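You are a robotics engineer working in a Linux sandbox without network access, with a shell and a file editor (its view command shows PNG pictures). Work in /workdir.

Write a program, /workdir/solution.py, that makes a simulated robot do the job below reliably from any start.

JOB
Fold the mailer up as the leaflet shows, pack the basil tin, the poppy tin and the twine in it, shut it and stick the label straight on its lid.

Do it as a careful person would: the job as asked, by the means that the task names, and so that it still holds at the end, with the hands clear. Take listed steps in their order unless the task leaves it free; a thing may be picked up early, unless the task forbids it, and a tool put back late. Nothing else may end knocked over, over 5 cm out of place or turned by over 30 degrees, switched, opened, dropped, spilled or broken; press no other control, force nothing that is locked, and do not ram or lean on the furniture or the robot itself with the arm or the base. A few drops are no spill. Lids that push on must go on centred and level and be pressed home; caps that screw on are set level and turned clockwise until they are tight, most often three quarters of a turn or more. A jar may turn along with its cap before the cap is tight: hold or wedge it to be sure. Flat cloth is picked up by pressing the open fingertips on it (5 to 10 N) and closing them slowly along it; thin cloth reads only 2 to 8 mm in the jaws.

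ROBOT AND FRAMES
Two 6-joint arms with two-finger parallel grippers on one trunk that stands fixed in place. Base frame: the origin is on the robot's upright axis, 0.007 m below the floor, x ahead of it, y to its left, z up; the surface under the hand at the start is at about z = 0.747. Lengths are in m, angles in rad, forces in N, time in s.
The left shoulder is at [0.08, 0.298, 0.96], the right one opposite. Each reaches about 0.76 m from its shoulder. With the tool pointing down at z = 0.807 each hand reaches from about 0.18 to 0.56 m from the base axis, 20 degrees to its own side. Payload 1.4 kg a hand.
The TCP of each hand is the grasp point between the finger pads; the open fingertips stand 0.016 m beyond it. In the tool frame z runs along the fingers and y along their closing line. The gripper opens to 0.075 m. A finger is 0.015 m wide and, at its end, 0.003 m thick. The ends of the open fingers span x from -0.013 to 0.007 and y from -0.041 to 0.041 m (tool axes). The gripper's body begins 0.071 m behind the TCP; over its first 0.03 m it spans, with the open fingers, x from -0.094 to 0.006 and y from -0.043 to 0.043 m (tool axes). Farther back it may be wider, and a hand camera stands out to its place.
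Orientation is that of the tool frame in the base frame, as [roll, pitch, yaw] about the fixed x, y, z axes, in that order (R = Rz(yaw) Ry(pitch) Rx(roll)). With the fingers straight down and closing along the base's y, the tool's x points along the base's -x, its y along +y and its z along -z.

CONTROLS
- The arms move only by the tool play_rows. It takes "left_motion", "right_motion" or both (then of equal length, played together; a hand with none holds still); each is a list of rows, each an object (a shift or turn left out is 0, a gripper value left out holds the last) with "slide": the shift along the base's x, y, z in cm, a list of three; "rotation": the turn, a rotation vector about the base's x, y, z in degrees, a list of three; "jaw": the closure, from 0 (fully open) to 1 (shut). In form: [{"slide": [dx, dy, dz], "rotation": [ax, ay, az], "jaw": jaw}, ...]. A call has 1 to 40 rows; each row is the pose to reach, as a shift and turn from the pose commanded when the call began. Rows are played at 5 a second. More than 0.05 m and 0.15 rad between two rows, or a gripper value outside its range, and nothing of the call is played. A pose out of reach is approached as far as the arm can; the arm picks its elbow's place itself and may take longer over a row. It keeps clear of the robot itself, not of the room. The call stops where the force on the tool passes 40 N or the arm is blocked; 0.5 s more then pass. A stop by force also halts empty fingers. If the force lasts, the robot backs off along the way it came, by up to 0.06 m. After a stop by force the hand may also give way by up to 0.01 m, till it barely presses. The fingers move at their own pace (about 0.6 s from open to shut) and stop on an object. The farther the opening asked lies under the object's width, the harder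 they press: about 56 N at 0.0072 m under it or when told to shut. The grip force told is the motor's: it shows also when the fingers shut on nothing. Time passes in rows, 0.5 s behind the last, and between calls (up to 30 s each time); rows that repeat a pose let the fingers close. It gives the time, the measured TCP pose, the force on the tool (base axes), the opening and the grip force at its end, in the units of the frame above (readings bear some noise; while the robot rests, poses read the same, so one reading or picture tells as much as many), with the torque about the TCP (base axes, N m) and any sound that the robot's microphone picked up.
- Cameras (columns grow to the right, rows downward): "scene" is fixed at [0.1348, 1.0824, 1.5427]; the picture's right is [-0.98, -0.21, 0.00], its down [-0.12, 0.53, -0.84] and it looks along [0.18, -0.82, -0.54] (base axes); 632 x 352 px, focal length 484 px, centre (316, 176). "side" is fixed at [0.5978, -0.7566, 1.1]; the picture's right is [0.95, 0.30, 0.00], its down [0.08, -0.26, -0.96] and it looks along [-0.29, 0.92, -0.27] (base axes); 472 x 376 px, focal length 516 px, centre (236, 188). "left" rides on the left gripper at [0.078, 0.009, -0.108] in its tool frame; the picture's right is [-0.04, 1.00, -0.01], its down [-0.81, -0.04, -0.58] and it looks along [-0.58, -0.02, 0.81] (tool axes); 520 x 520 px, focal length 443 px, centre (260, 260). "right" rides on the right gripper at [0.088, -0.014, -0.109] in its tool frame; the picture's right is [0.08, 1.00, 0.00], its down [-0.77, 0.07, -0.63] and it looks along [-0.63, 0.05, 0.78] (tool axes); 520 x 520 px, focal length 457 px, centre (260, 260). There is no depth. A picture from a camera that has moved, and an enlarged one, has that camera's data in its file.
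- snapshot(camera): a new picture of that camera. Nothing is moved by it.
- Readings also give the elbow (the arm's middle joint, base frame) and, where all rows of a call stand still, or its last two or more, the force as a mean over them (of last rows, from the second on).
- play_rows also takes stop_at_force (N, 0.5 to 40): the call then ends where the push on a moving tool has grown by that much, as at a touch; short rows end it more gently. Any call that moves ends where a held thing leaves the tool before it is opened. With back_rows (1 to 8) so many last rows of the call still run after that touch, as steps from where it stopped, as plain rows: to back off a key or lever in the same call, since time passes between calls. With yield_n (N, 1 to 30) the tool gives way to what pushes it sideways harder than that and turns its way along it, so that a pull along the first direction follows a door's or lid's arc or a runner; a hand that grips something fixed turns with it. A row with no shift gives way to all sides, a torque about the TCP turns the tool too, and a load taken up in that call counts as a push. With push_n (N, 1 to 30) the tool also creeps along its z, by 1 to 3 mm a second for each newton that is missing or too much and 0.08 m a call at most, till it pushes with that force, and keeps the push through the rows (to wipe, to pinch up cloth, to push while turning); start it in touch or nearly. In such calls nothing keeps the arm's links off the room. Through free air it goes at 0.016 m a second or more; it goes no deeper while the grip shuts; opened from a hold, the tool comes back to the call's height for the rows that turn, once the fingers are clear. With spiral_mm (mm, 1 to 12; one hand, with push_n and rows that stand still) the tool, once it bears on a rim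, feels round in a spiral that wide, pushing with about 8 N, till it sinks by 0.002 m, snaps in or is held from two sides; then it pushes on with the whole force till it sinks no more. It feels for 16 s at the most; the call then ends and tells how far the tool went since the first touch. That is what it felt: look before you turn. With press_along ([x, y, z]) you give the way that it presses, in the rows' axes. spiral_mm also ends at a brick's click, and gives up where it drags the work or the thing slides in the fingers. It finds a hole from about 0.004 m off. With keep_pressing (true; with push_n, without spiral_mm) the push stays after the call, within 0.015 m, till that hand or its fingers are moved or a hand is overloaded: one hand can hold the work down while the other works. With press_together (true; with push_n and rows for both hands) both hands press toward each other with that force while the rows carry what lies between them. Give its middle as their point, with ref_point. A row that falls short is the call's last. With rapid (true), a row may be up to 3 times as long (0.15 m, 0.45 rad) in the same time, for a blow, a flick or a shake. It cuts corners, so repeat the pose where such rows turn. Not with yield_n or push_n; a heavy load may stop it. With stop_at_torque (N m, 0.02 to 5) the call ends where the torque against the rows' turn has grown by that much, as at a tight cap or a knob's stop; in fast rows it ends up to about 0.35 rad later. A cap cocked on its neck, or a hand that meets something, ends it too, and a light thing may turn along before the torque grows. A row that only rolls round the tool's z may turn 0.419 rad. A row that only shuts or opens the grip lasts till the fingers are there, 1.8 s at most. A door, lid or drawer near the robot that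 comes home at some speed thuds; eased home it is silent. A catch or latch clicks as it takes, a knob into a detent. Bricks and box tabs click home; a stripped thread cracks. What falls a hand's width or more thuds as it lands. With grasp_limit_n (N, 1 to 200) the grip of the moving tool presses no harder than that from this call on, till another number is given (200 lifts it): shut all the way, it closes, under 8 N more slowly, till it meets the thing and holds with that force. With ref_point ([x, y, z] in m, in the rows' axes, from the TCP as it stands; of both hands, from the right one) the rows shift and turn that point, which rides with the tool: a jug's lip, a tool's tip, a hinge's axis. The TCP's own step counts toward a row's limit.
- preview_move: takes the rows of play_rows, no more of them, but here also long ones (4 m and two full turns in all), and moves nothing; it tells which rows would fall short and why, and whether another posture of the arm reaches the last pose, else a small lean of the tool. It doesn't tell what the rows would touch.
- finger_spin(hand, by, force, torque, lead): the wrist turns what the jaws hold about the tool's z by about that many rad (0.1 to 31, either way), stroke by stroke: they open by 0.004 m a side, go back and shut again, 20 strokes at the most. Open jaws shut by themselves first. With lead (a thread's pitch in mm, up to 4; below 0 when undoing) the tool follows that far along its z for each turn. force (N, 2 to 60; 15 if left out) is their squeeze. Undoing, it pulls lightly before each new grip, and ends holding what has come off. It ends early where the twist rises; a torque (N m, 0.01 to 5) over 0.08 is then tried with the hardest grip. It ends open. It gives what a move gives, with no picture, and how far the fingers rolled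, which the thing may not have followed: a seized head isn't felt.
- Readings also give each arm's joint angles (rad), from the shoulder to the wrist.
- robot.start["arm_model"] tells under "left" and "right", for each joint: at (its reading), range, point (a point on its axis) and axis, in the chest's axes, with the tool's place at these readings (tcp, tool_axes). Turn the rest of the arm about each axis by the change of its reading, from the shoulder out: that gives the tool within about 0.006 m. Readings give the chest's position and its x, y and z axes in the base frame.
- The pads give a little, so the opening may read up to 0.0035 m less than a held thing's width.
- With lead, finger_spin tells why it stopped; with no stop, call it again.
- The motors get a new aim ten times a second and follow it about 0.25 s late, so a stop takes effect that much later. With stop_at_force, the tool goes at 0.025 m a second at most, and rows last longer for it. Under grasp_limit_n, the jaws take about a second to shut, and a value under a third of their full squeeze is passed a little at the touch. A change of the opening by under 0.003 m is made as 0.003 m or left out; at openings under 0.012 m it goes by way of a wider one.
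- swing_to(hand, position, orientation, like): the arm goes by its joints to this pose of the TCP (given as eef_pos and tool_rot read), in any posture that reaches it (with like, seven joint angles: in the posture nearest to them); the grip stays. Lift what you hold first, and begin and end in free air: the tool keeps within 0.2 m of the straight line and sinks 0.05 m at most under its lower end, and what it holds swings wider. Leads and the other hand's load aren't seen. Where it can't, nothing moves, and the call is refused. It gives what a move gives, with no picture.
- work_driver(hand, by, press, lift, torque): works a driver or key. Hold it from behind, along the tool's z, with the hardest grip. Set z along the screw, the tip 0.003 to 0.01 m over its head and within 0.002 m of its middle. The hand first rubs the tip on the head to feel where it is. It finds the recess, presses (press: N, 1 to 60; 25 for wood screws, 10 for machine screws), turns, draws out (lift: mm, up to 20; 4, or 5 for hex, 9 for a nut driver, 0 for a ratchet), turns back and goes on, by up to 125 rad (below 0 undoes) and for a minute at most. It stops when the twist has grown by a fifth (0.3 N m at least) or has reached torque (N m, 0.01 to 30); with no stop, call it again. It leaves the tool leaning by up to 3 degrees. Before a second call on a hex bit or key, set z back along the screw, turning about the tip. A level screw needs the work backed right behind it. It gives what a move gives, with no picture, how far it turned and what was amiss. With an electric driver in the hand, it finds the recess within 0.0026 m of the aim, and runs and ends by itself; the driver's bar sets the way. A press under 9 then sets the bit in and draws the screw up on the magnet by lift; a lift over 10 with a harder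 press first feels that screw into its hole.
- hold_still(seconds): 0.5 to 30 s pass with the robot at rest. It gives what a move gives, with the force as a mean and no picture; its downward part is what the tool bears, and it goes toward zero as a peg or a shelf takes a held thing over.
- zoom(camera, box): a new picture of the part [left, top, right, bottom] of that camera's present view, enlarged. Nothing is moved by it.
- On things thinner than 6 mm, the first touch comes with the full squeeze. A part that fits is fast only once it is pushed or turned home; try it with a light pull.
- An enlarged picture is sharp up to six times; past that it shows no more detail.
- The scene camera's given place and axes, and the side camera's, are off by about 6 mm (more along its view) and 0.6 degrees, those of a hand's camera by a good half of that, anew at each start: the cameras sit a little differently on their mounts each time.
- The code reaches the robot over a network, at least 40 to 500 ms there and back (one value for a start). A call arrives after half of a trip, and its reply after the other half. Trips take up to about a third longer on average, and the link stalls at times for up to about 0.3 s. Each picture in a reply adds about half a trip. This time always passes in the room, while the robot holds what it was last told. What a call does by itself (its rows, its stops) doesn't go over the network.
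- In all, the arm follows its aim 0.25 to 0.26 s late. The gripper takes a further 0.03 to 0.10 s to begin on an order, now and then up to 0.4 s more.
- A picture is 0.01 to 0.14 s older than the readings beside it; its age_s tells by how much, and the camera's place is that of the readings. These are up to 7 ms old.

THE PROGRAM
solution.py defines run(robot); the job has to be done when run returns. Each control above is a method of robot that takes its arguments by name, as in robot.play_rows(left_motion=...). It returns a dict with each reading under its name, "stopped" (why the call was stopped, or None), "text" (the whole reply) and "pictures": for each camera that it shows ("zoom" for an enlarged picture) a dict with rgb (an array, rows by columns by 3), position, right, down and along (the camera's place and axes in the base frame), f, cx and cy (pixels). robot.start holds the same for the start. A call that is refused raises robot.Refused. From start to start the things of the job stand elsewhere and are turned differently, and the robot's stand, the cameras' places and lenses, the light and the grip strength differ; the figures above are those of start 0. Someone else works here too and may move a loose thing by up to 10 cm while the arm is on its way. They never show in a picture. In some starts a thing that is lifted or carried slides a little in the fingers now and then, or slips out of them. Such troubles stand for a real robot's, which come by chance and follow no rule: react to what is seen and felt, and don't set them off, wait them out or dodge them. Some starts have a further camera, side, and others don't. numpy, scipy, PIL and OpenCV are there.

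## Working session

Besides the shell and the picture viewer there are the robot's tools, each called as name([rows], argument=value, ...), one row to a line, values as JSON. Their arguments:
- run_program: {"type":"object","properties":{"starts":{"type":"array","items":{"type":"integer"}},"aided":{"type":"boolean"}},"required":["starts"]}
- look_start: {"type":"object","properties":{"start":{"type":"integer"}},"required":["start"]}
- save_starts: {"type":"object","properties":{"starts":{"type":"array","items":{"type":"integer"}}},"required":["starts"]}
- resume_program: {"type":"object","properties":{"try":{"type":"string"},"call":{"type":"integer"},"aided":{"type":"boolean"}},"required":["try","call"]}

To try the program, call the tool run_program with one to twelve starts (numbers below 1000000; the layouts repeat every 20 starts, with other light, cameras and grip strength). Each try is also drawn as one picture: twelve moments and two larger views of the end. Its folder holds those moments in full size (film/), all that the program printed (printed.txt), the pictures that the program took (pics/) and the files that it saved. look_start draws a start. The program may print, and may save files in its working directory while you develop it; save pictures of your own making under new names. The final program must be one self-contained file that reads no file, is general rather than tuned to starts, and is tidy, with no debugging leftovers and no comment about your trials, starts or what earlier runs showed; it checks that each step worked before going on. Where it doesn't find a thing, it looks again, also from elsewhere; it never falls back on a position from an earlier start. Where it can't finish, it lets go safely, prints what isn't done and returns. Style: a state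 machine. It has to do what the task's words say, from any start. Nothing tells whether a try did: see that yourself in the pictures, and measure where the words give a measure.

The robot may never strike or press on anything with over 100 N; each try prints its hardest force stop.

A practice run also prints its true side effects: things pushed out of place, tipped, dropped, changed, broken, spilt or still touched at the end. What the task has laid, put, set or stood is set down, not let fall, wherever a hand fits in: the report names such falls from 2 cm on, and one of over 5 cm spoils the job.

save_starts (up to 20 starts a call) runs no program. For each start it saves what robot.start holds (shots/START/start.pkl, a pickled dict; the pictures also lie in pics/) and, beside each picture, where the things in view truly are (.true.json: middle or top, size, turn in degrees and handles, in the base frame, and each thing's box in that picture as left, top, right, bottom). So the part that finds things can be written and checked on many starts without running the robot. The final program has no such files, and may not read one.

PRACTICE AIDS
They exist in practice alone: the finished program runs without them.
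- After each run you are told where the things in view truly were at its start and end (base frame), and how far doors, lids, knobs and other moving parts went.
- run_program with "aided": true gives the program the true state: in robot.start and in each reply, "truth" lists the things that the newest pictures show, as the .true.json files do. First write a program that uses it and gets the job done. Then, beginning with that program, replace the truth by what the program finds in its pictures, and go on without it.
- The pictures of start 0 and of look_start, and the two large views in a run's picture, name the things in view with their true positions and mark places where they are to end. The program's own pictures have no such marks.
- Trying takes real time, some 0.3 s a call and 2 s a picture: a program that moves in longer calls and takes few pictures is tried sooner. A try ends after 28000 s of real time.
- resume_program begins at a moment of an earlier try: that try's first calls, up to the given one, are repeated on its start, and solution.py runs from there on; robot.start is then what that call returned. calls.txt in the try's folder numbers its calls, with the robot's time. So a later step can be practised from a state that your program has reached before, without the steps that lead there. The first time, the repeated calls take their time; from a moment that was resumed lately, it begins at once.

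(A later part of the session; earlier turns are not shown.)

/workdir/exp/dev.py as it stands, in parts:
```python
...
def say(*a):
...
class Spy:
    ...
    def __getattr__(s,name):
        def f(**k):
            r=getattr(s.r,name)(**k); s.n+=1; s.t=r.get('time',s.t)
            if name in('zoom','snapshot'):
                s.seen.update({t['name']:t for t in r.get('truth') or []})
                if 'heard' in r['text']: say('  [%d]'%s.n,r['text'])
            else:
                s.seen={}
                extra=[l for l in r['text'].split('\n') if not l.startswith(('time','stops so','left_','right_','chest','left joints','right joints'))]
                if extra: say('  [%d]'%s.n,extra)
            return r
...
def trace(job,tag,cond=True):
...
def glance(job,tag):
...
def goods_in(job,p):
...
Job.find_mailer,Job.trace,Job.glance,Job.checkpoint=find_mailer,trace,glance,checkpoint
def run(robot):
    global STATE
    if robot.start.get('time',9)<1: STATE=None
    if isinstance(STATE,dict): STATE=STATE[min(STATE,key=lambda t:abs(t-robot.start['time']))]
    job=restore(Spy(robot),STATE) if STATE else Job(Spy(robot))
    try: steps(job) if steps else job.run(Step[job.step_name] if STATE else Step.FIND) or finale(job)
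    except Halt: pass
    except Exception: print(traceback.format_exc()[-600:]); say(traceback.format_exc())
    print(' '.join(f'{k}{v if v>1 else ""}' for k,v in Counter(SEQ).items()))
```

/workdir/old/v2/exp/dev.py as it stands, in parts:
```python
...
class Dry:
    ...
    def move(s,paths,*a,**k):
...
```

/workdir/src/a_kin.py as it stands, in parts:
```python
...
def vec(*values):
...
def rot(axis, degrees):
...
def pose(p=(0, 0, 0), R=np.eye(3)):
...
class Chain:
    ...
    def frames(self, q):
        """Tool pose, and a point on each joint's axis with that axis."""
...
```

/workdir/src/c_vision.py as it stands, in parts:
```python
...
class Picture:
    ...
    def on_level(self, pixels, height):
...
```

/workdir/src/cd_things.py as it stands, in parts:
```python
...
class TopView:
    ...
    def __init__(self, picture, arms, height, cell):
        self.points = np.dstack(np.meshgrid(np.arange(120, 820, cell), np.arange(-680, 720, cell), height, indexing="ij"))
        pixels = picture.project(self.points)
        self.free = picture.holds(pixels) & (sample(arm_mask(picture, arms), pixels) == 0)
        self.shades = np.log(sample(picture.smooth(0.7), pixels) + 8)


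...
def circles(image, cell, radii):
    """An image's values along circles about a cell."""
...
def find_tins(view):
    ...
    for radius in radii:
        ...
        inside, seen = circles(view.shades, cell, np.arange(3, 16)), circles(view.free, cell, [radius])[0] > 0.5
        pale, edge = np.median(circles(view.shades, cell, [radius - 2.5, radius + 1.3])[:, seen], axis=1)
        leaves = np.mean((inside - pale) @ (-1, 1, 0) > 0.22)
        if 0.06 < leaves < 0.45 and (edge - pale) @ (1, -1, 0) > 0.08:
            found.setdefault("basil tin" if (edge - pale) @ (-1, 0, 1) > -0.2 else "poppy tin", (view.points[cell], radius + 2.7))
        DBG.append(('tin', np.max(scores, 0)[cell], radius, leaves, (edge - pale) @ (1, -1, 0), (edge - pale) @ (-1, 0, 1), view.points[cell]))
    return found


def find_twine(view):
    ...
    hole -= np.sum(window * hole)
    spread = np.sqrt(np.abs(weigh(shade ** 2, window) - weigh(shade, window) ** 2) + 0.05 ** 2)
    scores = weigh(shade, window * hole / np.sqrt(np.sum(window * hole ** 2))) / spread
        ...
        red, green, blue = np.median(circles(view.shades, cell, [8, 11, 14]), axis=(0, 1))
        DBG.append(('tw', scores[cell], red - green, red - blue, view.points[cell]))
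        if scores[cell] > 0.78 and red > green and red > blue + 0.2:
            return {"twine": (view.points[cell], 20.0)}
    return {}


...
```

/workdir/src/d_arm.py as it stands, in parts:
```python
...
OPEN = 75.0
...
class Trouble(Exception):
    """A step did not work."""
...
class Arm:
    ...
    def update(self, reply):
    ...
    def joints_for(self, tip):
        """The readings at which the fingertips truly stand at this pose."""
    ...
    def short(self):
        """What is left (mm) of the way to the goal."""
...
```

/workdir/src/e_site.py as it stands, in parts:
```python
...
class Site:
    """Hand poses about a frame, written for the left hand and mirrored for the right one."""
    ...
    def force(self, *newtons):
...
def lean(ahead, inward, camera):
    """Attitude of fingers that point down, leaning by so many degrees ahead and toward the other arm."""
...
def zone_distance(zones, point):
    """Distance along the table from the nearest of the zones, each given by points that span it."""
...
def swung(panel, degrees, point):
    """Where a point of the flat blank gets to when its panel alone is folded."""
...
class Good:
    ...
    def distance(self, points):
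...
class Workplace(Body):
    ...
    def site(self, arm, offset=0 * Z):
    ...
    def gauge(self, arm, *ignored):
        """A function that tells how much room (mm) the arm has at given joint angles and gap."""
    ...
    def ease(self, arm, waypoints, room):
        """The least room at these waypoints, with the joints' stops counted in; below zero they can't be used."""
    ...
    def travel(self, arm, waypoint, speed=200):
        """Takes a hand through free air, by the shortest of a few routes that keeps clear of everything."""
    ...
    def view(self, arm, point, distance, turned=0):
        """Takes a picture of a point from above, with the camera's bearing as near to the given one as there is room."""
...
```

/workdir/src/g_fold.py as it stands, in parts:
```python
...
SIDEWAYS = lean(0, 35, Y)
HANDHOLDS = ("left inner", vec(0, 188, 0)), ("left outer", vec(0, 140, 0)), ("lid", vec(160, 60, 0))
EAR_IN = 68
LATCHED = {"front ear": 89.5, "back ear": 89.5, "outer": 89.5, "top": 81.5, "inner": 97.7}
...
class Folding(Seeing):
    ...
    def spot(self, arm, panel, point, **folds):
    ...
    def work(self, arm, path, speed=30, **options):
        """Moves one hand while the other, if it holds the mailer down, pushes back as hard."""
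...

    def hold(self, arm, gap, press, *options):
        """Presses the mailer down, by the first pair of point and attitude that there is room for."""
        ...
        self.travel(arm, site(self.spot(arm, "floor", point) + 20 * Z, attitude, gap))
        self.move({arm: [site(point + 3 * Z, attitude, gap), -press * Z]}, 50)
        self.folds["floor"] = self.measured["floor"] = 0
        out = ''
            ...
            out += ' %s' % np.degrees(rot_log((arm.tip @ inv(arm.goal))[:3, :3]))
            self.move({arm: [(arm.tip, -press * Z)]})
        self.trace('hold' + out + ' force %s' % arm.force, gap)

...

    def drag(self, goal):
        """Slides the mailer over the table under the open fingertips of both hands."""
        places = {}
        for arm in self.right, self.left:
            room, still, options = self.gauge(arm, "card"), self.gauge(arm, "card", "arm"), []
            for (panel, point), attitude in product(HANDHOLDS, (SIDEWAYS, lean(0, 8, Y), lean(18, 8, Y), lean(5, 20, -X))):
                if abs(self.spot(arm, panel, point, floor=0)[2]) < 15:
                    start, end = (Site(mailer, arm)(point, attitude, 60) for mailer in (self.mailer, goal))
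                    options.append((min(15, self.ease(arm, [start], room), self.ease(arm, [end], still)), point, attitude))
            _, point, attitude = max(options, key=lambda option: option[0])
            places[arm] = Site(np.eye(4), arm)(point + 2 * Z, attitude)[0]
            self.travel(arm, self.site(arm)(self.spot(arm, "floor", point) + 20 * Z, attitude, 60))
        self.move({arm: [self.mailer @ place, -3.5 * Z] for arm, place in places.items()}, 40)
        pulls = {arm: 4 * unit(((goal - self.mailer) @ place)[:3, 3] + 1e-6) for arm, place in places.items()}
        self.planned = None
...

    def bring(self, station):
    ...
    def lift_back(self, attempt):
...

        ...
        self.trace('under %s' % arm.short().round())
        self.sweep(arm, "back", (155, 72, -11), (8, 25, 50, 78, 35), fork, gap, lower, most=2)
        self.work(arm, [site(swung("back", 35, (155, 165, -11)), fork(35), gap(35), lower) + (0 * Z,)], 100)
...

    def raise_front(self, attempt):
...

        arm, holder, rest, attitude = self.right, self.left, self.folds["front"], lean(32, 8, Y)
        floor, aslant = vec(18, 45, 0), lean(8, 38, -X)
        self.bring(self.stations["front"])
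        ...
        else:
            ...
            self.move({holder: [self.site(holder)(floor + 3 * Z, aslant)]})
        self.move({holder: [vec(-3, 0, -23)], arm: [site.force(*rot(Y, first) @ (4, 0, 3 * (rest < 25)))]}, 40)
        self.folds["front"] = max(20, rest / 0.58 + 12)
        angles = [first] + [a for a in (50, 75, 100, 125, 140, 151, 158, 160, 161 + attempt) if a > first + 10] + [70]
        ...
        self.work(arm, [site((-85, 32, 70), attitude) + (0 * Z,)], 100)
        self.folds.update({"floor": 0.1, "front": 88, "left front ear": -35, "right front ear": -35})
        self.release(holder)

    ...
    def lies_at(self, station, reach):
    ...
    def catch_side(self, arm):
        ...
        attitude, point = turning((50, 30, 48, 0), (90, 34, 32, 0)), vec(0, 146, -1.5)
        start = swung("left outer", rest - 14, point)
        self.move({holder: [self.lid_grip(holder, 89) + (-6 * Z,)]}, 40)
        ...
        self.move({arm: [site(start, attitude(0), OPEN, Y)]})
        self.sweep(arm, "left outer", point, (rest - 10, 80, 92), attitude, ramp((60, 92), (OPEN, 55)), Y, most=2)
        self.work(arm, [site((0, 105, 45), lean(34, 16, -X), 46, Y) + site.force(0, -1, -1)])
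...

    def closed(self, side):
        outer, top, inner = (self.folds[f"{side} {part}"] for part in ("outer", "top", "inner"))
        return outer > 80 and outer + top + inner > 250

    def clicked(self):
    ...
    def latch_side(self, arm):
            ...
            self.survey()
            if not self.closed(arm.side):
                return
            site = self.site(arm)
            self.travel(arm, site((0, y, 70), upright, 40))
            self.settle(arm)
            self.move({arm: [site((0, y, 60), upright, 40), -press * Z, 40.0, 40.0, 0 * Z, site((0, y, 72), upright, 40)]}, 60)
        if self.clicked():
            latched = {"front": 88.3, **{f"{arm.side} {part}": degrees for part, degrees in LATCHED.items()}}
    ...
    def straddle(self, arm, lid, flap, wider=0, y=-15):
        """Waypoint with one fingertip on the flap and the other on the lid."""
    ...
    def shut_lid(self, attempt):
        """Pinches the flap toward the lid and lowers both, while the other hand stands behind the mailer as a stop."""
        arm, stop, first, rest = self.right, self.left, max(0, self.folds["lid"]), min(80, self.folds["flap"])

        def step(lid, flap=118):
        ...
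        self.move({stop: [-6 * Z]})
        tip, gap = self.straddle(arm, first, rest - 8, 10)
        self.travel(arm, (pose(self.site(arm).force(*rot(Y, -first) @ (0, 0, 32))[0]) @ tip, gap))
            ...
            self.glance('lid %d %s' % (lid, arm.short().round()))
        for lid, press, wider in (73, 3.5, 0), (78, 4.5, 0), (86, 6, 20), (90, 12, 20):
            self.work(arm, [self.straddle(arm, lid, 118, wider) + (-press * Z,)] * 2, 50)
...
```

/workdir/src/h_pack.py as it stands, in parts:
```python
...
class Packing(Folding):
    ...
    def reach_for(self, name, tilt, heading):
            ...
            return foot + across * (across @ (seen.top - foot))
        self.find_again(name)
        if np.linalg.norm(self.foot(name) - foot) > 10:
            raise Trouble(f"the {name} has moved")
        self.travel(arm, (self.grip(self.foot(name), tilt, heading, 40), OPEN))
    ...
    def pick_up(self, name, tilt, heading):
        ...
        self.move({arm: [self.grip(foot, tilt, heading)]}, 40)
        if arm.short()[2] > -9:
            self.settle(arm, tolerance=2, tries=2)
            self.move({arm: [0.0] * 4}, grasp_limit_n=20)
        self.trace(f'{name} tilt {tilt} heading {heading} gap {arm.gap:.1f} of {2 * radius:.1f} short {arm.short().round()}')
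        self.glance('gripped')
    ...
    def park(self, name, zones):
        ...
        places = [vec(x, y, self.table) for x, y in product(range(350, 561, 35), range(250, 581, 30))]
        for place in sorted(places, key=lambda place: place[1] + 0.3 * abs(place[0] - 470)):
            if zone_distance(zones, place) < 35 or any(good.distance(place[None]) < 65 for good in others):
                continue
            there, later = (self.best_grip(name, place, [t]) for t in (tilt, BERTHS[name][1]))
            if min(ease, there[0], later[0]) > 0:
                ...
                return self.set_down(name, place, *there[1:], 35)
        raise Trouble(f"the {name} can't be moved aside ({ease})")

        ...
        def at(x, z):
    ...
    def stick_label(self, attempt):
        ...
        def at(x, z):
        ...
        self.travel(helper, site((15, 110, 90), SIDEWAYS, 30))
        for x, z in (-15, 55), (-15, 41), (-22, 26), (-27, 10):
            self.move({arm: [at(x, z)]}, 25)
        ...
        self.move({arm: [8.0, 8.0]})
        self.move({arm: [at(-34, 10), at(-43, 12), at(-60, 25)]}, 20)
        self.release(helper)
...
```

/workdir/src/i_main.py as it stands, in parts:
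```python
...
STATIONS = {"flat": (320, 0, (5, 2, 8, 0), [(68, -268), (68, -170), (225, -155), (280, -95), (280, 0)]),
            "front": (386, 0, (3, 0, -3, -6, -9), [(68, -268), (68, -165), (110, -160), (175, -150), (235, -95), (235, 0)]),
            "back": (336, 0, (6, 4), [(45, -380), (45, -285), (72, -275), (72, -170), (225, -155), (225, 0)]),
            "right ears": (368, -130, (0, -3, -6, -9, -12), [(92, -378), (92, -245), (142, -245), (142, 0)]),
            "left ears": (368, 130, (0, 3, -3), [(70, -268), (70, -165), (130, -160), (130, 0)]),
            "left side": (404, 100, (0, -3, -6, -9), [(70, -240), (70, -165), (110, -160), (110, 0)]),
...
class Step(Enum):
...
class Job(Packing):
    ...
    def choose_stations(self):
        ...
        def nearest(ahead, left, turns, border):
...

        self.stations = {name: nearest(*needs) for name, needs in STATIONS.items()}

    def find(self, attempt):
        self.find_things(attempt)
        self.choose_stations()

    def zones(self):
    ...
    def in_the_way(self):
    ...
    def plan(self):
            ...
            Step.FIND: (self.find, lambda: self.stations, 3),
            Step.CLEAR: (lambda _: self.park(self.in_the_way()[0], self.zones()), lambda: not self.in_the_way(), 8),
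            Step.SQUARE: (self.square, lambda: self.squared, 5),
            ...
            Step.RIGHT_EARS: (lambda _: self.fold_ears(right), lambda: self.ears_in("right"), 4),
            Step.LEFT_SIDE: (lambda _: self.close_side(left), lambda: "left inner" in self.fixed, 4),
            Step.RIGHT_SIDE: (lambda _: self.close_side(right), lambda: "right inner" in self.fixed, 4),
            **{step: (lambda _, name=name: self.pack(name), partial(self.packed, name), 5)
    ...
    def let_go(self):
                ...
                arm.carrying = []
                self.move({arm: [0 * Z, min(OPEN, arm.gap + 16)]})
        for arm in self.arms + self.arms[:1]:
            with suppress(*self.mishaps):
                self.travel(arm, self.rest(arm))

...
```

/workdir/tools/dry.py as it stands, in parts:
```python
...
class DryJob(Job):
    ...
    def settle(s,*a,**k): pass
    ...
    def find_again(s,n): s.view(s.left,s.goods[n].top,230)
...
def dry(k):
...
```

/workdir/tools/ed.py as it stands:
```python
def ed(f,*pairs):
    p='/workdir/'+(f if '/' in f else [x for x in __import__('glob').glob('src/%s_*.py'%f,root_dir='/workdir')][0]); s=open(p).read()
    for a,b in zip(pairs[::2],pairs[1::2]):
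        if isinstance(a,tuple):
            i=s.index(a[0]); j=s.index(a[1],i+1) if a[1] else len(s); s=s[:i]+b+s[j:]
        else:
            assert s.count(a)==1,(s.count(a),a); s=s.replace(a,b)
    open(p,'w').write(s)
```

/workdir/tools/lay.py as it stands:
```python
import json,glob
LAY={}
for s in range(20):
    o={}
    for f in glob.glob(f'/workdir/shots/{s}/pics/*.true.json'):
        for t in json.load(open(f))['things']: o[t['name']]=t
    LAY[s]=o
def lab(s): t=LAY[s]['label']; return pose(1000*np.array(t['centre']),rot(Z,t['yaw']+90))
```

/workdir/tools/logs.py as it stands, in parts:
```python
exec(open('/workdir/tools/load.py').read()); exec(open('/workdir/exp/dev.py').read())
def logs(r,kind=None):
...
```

```bash
cd /workdir && grep -h "slipped\|held thing" runs/074_start0/printed.txt runs/044_start11/printed.txt | cut -c1-200; grep -l "has moved" runs/*/printed.txt; cat > /tmp/e.py <<'E'
exec(open('/workdir/tools/ed.py').read())
ed('src/cd_things.py',
'''        self.points = np.dstack(np.meshgrid(np.arange(120, 820, cell), np.arange(-680, 720, cell), height, indexing="ij"))
''','''        corners = picture.on_level(list(product(*zip((0, 0), picture.size))), height)[:, :2]
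        low, high = corners.min(0).clip((120, -680), (720, 620)), corners.max(0).clip((220, -580), (820, 720))
        self.points = np.dstack(np.meshgrid(*map(np.arange, low, high, (cell, cell)), height, indexing="ij"))
''',
'''        pale, edge = np.median(circles(view.shades, cell, [radius - 2.5, radius + 1.3])[:, seen], axis=1)
        leaves = np.mean((inside - pale) @ (-1, 1, 0) > 0.22)
''','''        pale, *edges = np.median(circles(view.shades, cell, radius + vec(-2.5, 0.6, 1.3))[:, seen], axis=1)
        leaves, edge = np.mean((inside - pale) @ (-1, 1, 0) > 0.22), max(edges, key=lambda shade: shade[0] - shade[1])
''',
'''(edge - pale) @ (1, -1, 0) > 0.08:
            found.setdefault("basil tin" if (edge - pale) @ (-1, 0, 1) > -0.2 else "poppy tin", (view.points[cell], radius + 2.7))
''','''(edge - pale) @ (1, -1, 0) > 0.05:
            name = "basil tin" if (edge - pale) @ (-1, 0, 1) > -0.15 else "poppy tin"
            found.setdefault(name, (view.points[cell].copy(), radius + 2.7))
''',
'(-1, 0, 1), view.points[cell]))','(-1, 0, 1), view.points[cell].copy()))',
'red - blue, view.points[cell]))','red - blue, view.points[cell].copy()))',
'+ 0.05 ** 2)','+ 0.04 ** 2)','scores[cell] > 0.78','scores[cell] > 0.76','(view.points[cell], 20.0)','(view.points[cell].copy(), 20.0)')
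ed('g',
'''    def hold(self, arm, gap, press, *options):''','''    def press(self, arm, force):
        """Pushes with this force, or with as much of it as keeps the reading clear of the robot's force stop."""
        self.move({arm: [0.6 * force]})
        self.move({arm: [np.clip(0.6 + (33 - np.linalg.norm(arm.force)) / np.linalg.norm(force), 0.6, 1) * force]})

    def hold(self, arm, gap, press, *options):''',
'''        self.move({arm: [site(point + 3 * Z, attitude, gap), -press * Z]}, 50)
''','''        self.move({arm: [site(point + 3 * Z, attitude, gap)]}, 50)
        self.press(arm, -press * Z)
''',
'self.move({arm: [(arm.tip, -press * Z)]})','self.move({arm: [arm.tip]})',
('    def drag(self, goal):','        self.move({arm: [self.mailer @ place, -3.5'),'''    def drag(self, goal):
        """Slides the mailer over the table under the open fingertips of both hands."""
        places, gap = {}, 30 if self.fixed else 60
        for arm in self.right, self.left:
            room, still, options = self.gauge(arm, "card"), self.gauge(arm, "card", "arm"), []
            flat = [point for panel, point in HANDHOLDS if abs(self.spot(arm, panel, point, floor=0)[2]) < 15]
            for point, attitude in product([SIDE_TOP] if self.fixed else flat or [60 * Y],
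                                           (SIDEWAYS, lean(0, 8, Y), lean(18, 8, Y), lean(5, 20, -X))):
                start, end = (Site(mailer, arm)(point, attitude, gap) for mailer in (self.mailer, goal))
                options.append((min(15, self.ease(arm, [start], room), self.ease(arm, [end], still)), point, attitude))
            _, point, attitude = max(options, key=lambda option: option[0])
            places[arm] = Site(np.eye(4), arm)(point + 2 * Z, attitude)[0]
            self.travel(arm, self.site(arm)(self.spot(arm, "floor", point) + 20 * Z, attitude, gap))
''',
'EAR_IN = 68','SIDE_TOP = vec(-18, 100, 55)\nEAR_IN = 68',
'(8, 25, 50, 78, 35)','(8, 25, 50, 82, 35)',
'''        self.move({holder: [vec(-3, 0, -23)], arm: [site.force(*rot(Y, first) @ (4, 0, 3 * (rest < 25)))]}, 40)
''','''        self.move({holder: [vec(-2, 0, -13)], arm: [site.force(*rot(Y, first) @ (4, 0, 3 * (rest < 25)))]}, 40)
        self.press(holder, vec(-3, 0, -23))
        self.trace('holder %s %s' % (holder.force, holder.short().round()))
''',
'{"floor": 0.1, "front": 88,','{"front": 88,',
'lean(8, 38, -X)','lean(10, 38, -X)',
'swung("left outer", rest - 14, point)','swung("left outer", max(5, rest - 14), point)',
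'(rest - 10, 80, 92), attitude','(max(8, rest - 10), 80, 92), attitude',
'''        outer, top, inner = (self.folds[f"{side} {part}"] for part in ("outer", "top", "inner"))
        return outer > 80 and outer + top + inner > 250
''','''        return self.folds[side + " outer"] > 80 and self.curl(side) > 125
''',
'''    def closed(self, side):''','''    def curl(self, side):
        return self.folds[side + " top"] + self.folds[side + " inner"]

    def closed(self, side):''',
'''            self.move({arm: [site((0, y, 60), upright, 40), -press * Z, 40.0, 40.0, 0 * Z, site((0, y, 72), upright, 40)]}, 60)
''','''            self.move({arm: [site((0, y, 60), upright, 40)]})
            self.press(arm, -press * Z)
            self.move({arm: [0 * Z, site((0, y, 72), upright, 40)]})
''',
'''        if not self.closed(arm.side):
            self.heard = ""
            (self.stand_side if self.folds[arm.side + " outer"] < 25 else self.catch_side)(arm)
''','''        if self.folds[arm.side + " outer"] < 75:
            self.heard = ""
        if not self.closed(arm.side) and not self.clicked():
            (self.stand_side if self.curl(arm.side) < 40 else self.catch_side)(arm)
''',
'''        arm, stop, first, rest = self.right, self.left, max(0, self.folds["lid"]), min(80, self.folds["flap"])
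''','''        if not self.lies_at(self.stations["box"], 27):
            self.bring(self.stations["box"])
        arm, stop, first, rest = self.right, self.left, max(0, self.folds["lid"]), min(80, self.folds["flap"])
''',
('        tip, gap = self.straddle(arm, first, rest - 8, 10)','        for lid, press, wider in'),
'''        tip, gap = self.straddle(arm, first, rest - 8, 22)
        above, astride = (pose(self.site(arm).force(*rot(Y, -first) @ (11, 0, up))[0]) @ tip for up in (32, 0))
        self.travel(arm, (above, gap))
        self.move({arm: [astride]})
        self.settle(arm, tolerance=2.5, tries=1)
        self.work(arm, [step(first, flap) for flap in (rest + 5, 90, 102)] + [step(first + 3, 110), step(first + 6, 116)])
        for lid in [a for a in (25, 45) if a > first + 15] + [62, 70]:
            if arm.short()[2] < -22:
                raise Trouble("the lid does not go down")
            self.work(arm, [step(lid - 5), step(lid)])
            self.glance('lid %d %s' % (lid, arm.short().round()))
''')
ed('h',
('        for place in sorted(places, key','            there, later'),'''        places.sort(key=lambda place: place[1] + 0.3 * abs(place[0] - 470))
        for spare, place in product((35, 25), places):
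            if zone_distance(zones, place) < spare or any(good.distance(place[None]) < 1.8 * spare for good in others):
                continue
''',
'can\'t be moved aside ({ease})','can\'t be moved aside',
'''        if arm.short()[2] > -9:
            self.settle(arm, tolerance=2, tries=2)
            self.move''','''        if arm.short()[2] > -9:
            self.settle(arm, tolerance=2, tries=2)
        if np.linalg.norm(arm.short()) < 8:
            self.move''',
'''        self.find_again(name)

    def take_label''','''        self.goods.update(self.goods_in(self.view(self.left, self.goods[name].top, 230)))

    def take_label''',
'for x, z in (-15, 55), (-15, 41), (-22, 26), (-27, 10):','for x, z in (-18, 55), (-19, 41), (-26, 26), (-31, 10):',
'[at(-34, 10), at(-43, 12), at(-60, 25)]','[at(-38, 10), at(-47, 12), at(-64, 25)]')
ed('i',
'''        self.stations = {name: nearest(*needs) for name, needs in STATIONS.items()}
''','''        self.stations = {name: nearest(*needs) for name, needs in STATIONS.items()}
        # At the front wall the right wrist comes near to the trunk.
        tip, _ = Site(self.stations["front"], self.right)((-95, 32, 10), lean(32, 8, Y))
        wrist = self.right.chain.frames(self.right.joints_for(tip))[1][-3]
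        self.stations["front"][0, 3] += max(0, 185 - wrist[0])
''','"front": (386,','"front": (390,',
'lambda: not self.in_the_way(), 8)','lambda: self.attempts[Step.CLEAR] > 6 or not self.in_the_way(), 8)',
'lambda: "left inner" in self.fixed, 4)','lambda: "left inner" in self.fixed, 6)','lambda: "right inner" in self.fixed, 4)','lambda: "right inner" in self.fixed, 6)',
'''                self.move({arm: [0 * Z, min(OPEN, arm.gap + 16)]})
''','''                self.move({arm: [0 * Z, min(OPEN, arm.gap + 16)]})
                if self.gauge(arm)(arm.q, arm.gap) < 8:
                    self.move({arm: [arm.goal @ pose(-45 * Z)]})
''')
ed('exp/dev.py',"""                if extra: say""","""                big=[(h[0],np.round(r[h+'_ft_force'])) for h in('left','right') if np.linalg.norm(r.get(h+'_ft_force',0))>33]
                if big: say('  [%d] force'%s.n,*big[0])
                extra=[l.replace('; the commanded pose is now the measured one','').replace('out of reach, approached as far as the arm can: ','') for l in extra]
                if extra: say""")
E
python3 /tmp/e.py && python3 /tmp/b.py | cut -c1-220 && ./dryall 2>&1 | tail -45 | cut -c1-200
```

```text
Trouble in shutting the lid: the lid slipped out of the fingers
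Trouble in shutting the lid: the lid slipped out of the fingers
Trouble in shutting the lid: the lid slipped out of the fingers
  [224] ['stopped in row 3 (right hand): the held thing left the tool; the commanded pose is now the measured one']
TROUBLE a move ended early: stopped in row 3 (right hand): the held thing left the tool; the commanded pose is now the measured one
runs/073_start19/printed.txt
runs/074_start19/printed.txt
runs/075_start101/printed.txt
runs/075_start102/printed.txt
tin basil tin 0 152 [0.43 0.55 0.9  0.92 0.93] [17.  17.7 19.1 21.2 21.9] [0.07 0.12 0.2  0.24 0.27] [0.08 0.12 0.21 0.32 0.38] [-0.05  0.07  0.24  0.37  0.4 ]
tin basil tin 1 42 [0.42 0.45 0.93 0.94 0.94] [18.4 19.1 20.5 22.6 23.3] [0.09 0.13 0.23 0.26 0.27] [-0.03  0.    0.21  0.26  0.29] [0.1  0.18 0.35 0.41 0.44]
tin poppy tin 0 171 [0.46 0.62 0.88 0.9  0.91] [17.  17.7 19.8 21.2 21.9] [0.08 0.12 0.2  0.24 0.34] [0.14 0.23 0.43 0.62 0.67] [-1.64 -1.31 -0.79 -0.41 -0.21]
tin poppy tin 1 29 [0.6  0.64 0.93 0.93 0.93] [18.4  19.8  21.2  23.72 24.  ] [0.2  0.2  0.24 0.27 0.31] [0.3  0.34 0.5  0.62 0.63] [-1.37 -1.31 -1.02 -0.56 -0.45]
tin twine 1 1 [0.65 0.65 0.65 0.65 0.65] [18.4 18.4 18.4 18.4 18.4] [0.14 0.14 0.14 0.14 0.14] [-0.22 -0.22 -0.22 -0.22 -0.22] [0.17 0.17 0.17 0.17 0.17]
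tin - 0 18 [0.42 0.43 0.52 0.87 0.88] [17.   17.   18.4  22.81 24.  ] [0.08 0.08 0.15 0.23 0.23] [-0.32 -0.23 -0.08  0.39  0.4 ] [-0.78 -0.78  0.01  0.1   0.16]
tin - 1 3 [0.45 0.45 0.45 0.49 0.49] [17.   17.   17.   17.63 17.7 ] [0.09 0.1  0.12 0.15 0.16] [-0.05 -0.05 -0.04  0.02  0.03] [-0.06 -0.05  0.02  0.06  0.06]
tw basil tin 0 20 [0.6  0.6  0.62 0.71 0.71] [0.   0.   0.12 0.22 0.26] [0.15 0.2  0.37 0.45 0.48]
tw basil tin 1 4 [0.62 0.62 0.65 0.69 0.69] [0.04 0.05 0.11 0.12 0.12] [0.15 0.19 0.43 0.45 0.45]
tw poppy tin 0 12 [0.6  0.6  0.62 0.64 0.65] [0.05 0.06 0.14 0.23 0.24] [0.27 0.27 0.4  0.51 0.52]
tw poppy tin 1 1 [0.61 0.61 0.61 0.61 0.61] [0.06 0.06 0.06 0.06 0.06] [0.18 0.18 0.18 0.18 0.18]
tw twine 0 192 [0.65 0.82 0.95 0.97 0.98] [0.13 0.16 0.25 0.39 0.43] [0.41 0.5  0.65 0.89 0.96]
tw twine 1 15 [0.79 0.82 0.93 0.96 0.96] [0.16 0.17 0.24 0.32 0.39] [0.43 0.46 0.63 0.8  0.9 ]
tw - 0 22 [0.6  0.6  0.62 0.74 0.93] [-0.34 -0.24  0.06  0.2   0.2 ] [0.02 0.05 0.23 0.68 0.76]
tw - 1 2 [0.69 0.69 0.7  0.71 0.71] [0.17 0.17 0.17 0.18 0.18] [0.24 0.24 0.24 0.25 0.25]
Not done: packing the basil tin
0 320,10,5 390,10,0 336,10,6 368,45,0 368,10,0 404,20,0 418,10,-12 385,10,0 b[455 370] t[560 370] LEFT_SIDEr~3 RIGHT_SIDEl~5 CLEAR2 LIFT2 BASIL5
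1 320,10,5 390,10,-9 336,25,4 388,110,-9 361,10,-3 388,10,-9 423,105,-15 385,10,0 b[490 430] p[350 430] RIGHT_SIDEl~7 CLEAR2 LIFT2 BASIL5
2 320,-15,5 390,0,3 336,100,6 368,115,0 368,5,0 404,-15,0 398,115,0 385,-15,0 p[525 430] t[420 460] b[490 520] CLEAR3 LIFT2 BASIL5
3 320,-15,5 391,-15,3 336,-15,6 368,-15,0 368,-15,0 404,-15,0 398,-15,0 385,-15,0 b[490 310] p[385 340] t[560 370] CLEAR3 LIFT2 BASIL5
4 320,10,5 390,10,3 336,10,6 368,10,0 368,10,0 404,10,0 398,10,0 385,10,0 b[525 340] LIFT2 BASIL5
5 320,-15,5 391,-15,3 336,-15,6 368,0,0 368,-15,0 404,-15,0 413,-15,-9 385,-15,0 b[455 340] p[350 340] RIGHT_SIDEl~3 CLEAR2 LIFT2 BASIL5
6 320,30,5 390,70,3 336,10,6 368,10,0 368,10,0 404,10,0 398,10,0 385,10,0 t[420 430] LIFT2 BASIL5
Not done: packing the poppy tin
7 320,-15,5 391,-15,3 336,-15,6 368,-15,0 368,-15,0 404,-15,0 398,-15,0 385,-15,0 b[490 310] p[385 340] t[560 370] p[455 310] p[455 310] p[455 310] CLEAR3 LIFT2 POPPY5
8 320,35,5 390,50,3 336,155,6 368,160,0 368,50,0 404,25,0 398,160,0 385,10,0 b[455 490] p[560 490] t[350 490] LEFT_EARSl~3 CLEAR3 LIFT2 BASIL5
9 320,25,5 390,55,-3 336,30,6 381,135,-6 368,40,0 393,50,-6 423,90,-15 385,55,0 b[560 430] p[455 460] RIGHT_SIDEl~7 CLEAR2 LIFT2 BASIL5
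10 320,10,5 390,35,3 336,15,6 388,45,-9 368,20,0 404,15,0 423,60,-15 385,10,0 t[455 400] p[560 370] b[350 370] b[490 340] b[490 340] RIGHT_SIDEl~5 CLEAR3 LIFT2 BASIL5
11 320,-15,5 391,-15,3 336,-15,6 368,-15,0 368,-15,0 404,-15,0 398,-15,0 385,-15,0 p[490 310] b[385 340] CLEAR2 LIFT2 BASIL5
12 320,-15,5 390,-15,0 336,-15,6 368,55,0 368,-15,0 398,-15,-3 418,-15,-12 385,-15,0 b[490 370] p[385 400] RIGHT_SIDEl~5 CLEAR2 LIFT2 BASIL5
13 320,-15,5 391,-15,3 336,-15,6 368,-15,0 368,-15,0 404,-15,0 398,-15,0 385,-15,0 b[490 310] p[385 340] t[560 370] CLEAR3 LIFT2 BASIL5
14 320,10,5 390,10,3 336,10,6 368,70,0 368,10,0 404,10,0 403,10,-3 385,10,0 b[560 370] p[455 400] t[350 400] CLEAR3 LIFT2 BASIL5
15 320,35,5 390,50,0 336,35,6 368,135,0 368,40,0 398,45,-3 413,55,-9 385,10,0 b[455 460] t[560 460] p[350 490] CLEAR3 LIFT2 BASIL5
16 320,70,5 390,95,-9 336,75,4 388,185,-9 361,90,-3 388,95,-9 423,185,-15 385,105,0 b[560 490] t[455 520] p[350 520] LEFT_EARSl~15 RIGHT_SIDEl~10 CLEAR3 LIFT2 BASIL5
     LIFT/hold ease=3
17 320,-10,5 391,-10,3 336,-10,6 368,25,0 368,-10,0 404,-10,0 403,-10,-3 385,-10,0 b[560 340] p[455 370] t[350 370] CLEAR3 LIFT2 BASIL5
     SQUARE/drag card=13
18 320,-5,5 390,-5,3 336,-5,6 368,-5,0 368,-5,0 404,-5,0 408,-5,-6 385,-5,0 p[525 310] t[420 340] b[490 400] CLEAR3 LIFT2 BASIL5
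19 320,-15,5 391,-15,3 336,30,6 368,30,0 368,-15,0 404,-15,0 398,30,0 385,-15,0 p[560 340] b[455 370] t[350 370] CLEAR3 LIFT2 BASIL5
```

```bash
cd /workdir && cat tools/dry.py | cut -c1-220
```

```text
# kinematic rehearsal of the whole job on saved layouts
import glob,sys,os
os.chdir('/tmp')
for f in sorted(glob.glob('/workdir/src/*.py'))+['/workdir/exp/dev.py','/workdir/tools/lay.py']: exec(compile(open(f).read(),f,'exec'))
VERB=os.environ.get('V'); FOOT={'left':[],'right':[]}
say=lambda *a: print(*a) if VERB else None
class Fake:
    class Refused(Exception): pass
    def __init__(s,k): s.start=pickle.load(open(f'/workdir/shots/{k}/start.pkl','rb')); s.n=s.t=0; s.k=k
    def snapshot(s,camera): return s.start
def card_green_at(*a): return .3
finger_edges=sight_blank=lambda *a:None
lim=lambda n: -11 if 'hands' in n or 'tin' in n else 0
_jn=Arm.joints_near; DEV={}
def jn(a,T):
    q=_jn(a,T); k=SEQ[-1]+a.side[0]; DEV[k]=max(DEV.get(k,0),np.degrees(apart(a.tip_at(q,0,a.errors),T)[1])); return q
Arm.joints_near=jn
class DryJob(Job):
    def find_mailer(s):
        s.clear_view(); s.mailer=true_state(list(LAY[s.robot.k].values()))[0]
    def measure(s,p,d=0): return 1
    def held_label(s,h): s.view(s.left,apply(s.right.tip@h,20*X),240); return s.right.tip@h
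    def label_near(s,p,e): return e
    def reach_for(s,n,t,h): s.travel(s.left,(s.grip(s.foot(n),t,h,40),OPEN)); return s.foot(n)
    def glance(s,t): pass
    def take_lid(s,a): w=s.width; s.width=2.5; Job.take_lid(s,a); s.width=w
    def drag(s,g):
        m=s.mailer; Job.drag(s,g); v=min(box_distance(apply(inv(s.feeder),card_points(blend(m,g,t),s.folds)),(-20,-61,-99),(101,61,2)).min() for t in np.linspace(.2,1,6))
        if v<15: s.bad.setdefault(s.step_name+'/drag',[]).append({'card':v})
    def hold(s,arm,gap,press,*o):
        v=max(s.ease(arm,[s.site(arm)(*x,gap)],s.gauge(arm,'card')) for x in o); Job.hold(s,arm,gap,press,*o)
        if v<8: s.bad.setdefault(s.step_name+'/hold',[]).append({'ease':v})
    def settle(s,*a,**k): pass
    def bend_flap(s,a): s.width=5; Job.bend_flap(s,a); s.width=0
    def look(s,a): a.mount=np.eye(4); return s.scene_view
    def label_in(s,p,g=0): return lab(s.robot.k)
    def find_again(s,n): s.view(s.left,s.goods[n].top,230)
    def goods_in(s,p): return {n:Good(1000*vec(*t['centre'][:2],t['foot_top_z'][1]),500*t['size'][0]) for n in GOODS for t in [LAY[s.robot.k][n]]}
    def pick_up(s,n,*a): s.width=2*s.goods[n].radius; s.target=n; Job.pick_up(s,n,*a)
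    def set_down(s,n,f,*a): Job.set_down(s,n,f,*a); s.width=0; s.target=None; s.notes.append(f'{n[0]}{f[:2].round().astype(int)}') if s.step_name=='CLEAR' or a[-1]<50 else 0
    def checkpoint(s,step,k): s.step_name=step.name; say(step.name); SEQ.append(step.name)
    def play(s,aims,**k):
        s.robot.n+=1; s.heard+='click'*any(a.push[2]<-19 or a.gap_aim==40 for a in aims); s.robot.t+=.7; worst={}
        for step in zip(*aims.values()):
            s.robot.t+=.2
            for arm,(q,gap) in zip(aims,step): arm.q=q; arm.gap_aim=gap; arm.gap=max(gap,s.width); arm.slack=0*q
            if s.mailer is None: continue
            for arm in aims:
                p,r=arm.balls(arm.q,arm.gap); o=s.other(arm); b,rb=o.balls(o.q,o.gap)
                d=dict(joint=arm.chain.margin(arm.q+arm.bend(arm.q)@arm.push)*100,hands=(cdist(p,b)-r[:,None]-rb).min()-15,stand=(box_distance(p,(-200,-440,0),(174,440,853))-r).min(),table=(p[:,2]-r)[r>10].min()-s.table)
                if s.feeder is not None and s.step_name!='LABEL': d['feeder']=(feeder_distance(s.feeder,p)-r).min()
                d.update({n:(g.distance(p)-r).min() for n,g in s.goods.items() if n!=s.target})
                for n,v in d.items(): worst[arm.side[0]+':'+n]=min(v,worst.get(arm.side[0]+':'+n,99))
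                fr=[f.name for f in traceback.extract_stack()]
                if 'travel' not in fr and 'drag' not in fr and s.step_name in('FRONT','LIFT','BACK','LEFT_EARS','RIGHT_EARS','LEFT_SIDE','RIGHT_SIDE','WING','SHUT'):
                    m=apply(inv(s.mailer),p); FOOT[arm.side].append((s.step_name,m,r))
        w=' '.join(f'{n}={v:.0f}' for n,v in worst.items() if v<lim(n))
        if w: s.bad.setdefault(s.step_name+'/'+[f for f in fr if f not in('move','play','work')][-1],[]).append({n:v for n,v in worst.items() if v<lim(n)})
Arm.lead=lambda a,q,w,p:q; Arm.short=lambda a:0*Z
def dry(k):
    job=DryJob(Fake(k)); job.width=0; job.target=None; job.notes=[]; job.bad={}; SEQ.clear(); DEV.clear()
    job.run()
    print(k,*['%d,%d,%d'%(*T[:2,3],round(yaw_of(T))) for T in job.stations.values()],*job.notes,*['%s~%d'%kv for kv in DEV.items() if kv[1]>3],' '.join(f'{k}{v}' for k,v in Counter(SEQ).items() if v>1))
    if job.bad: print('    ',' | '.join(n+' '+' '.join(f'{k}={min(d.get(k,99) for d in L):.0f}' for k in {k for d in L for k in d}) for n,L in job.bad.items()))
    return job
if __name__=='__main__':
    for k in map(int,sys.argv[1:]): dry(k)
    pickle.dump(FOOT,open('/tmp/foot.pkl','wb'))
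```

```bash
cd /workdir && python3 - <<'E'
exec(open('/workdir/tools/ed.py').read())
ed('tools/dry.py',"for t in [LAY[s.robot.k][n]]}","for t in [LAY[s.robot.k][n]] if s.step_name=='FIND'}")
ed('exp/dev.py',"def run(robot):","""_settle=Job.settle
def settle(job,*arms,**k):
    a=arms[0]; s0=a.short(); _settle(job,*arms,**k)
    if np.linalg.norm(a.short())>4.5: say('    unsettled [%d]'%job.robot.n,s0.round(),a.short().round(),'q',a.q,'lag',(1000*a.lag).round(),'F',a.force.round())
Job.settle=settle
def run(robot):""")
E
python3 tools/dry.py 0 9 16 7 | cut -c1-220; ./mk "GLANCE='FRONT front 16|SHUT lid (25|78)|BACK back 143'; TRIES={'SHUT':3,'LEFT_SIDE':4,'RIGHT_SIDE':4,'BACK':3,'LABEL':2,'BASIL':3,'POPPY':3,'TWINE':3,'FRONT':3}"
```

```text
The label lies 0 mm and 0 degrees from its place.
0 320,10,5 390,10,0 336,10,6 368,45,0 368,10,0 404,20,0 418,10,-12 385,10,0 b[455 370] t[560 370] LEFT_SIDEr~3 RIGHT_SIDEl~5 SHUTr~3 CLEAR2 LIFT2
The label lies 0 mm and 0 degrees from its place.
9 320,25,5 390,55,-3 336,30,6 381,135,-6 368,40,0 393,50,-6 423,90,-15 385,55,0 b[560 430] p[455 460] RIGHT_SIDEl~7 SHUTr~4 CLEAR2 LIFT2
The label lies 0 mm and 0 degrees from its place.
16 320,70,5 390,95,-9 336,75,4 388,185,-9 361,90,-3 388,95,-9 423,185,-15 385,105,0 b[560 490] t[455 520] p[350 520] LEFT_EARSl~15 RIGHT_SIDEl~10 FLAPr~4 SHUTr~8 CLEAR3 LIFT2
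     LIFT/hold ease=3
The label lies 0 mm and 0 degrees from its place.
7 320,-15,5 391,-15,3 336,-15,6 368,-15,0 368,-15,0 404,-15,0 398,-15,0 385,-15,0 b[490 310] p[385 340] t[560 370] CLEAR3 LIFT2
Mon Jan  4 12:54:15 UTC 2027
```

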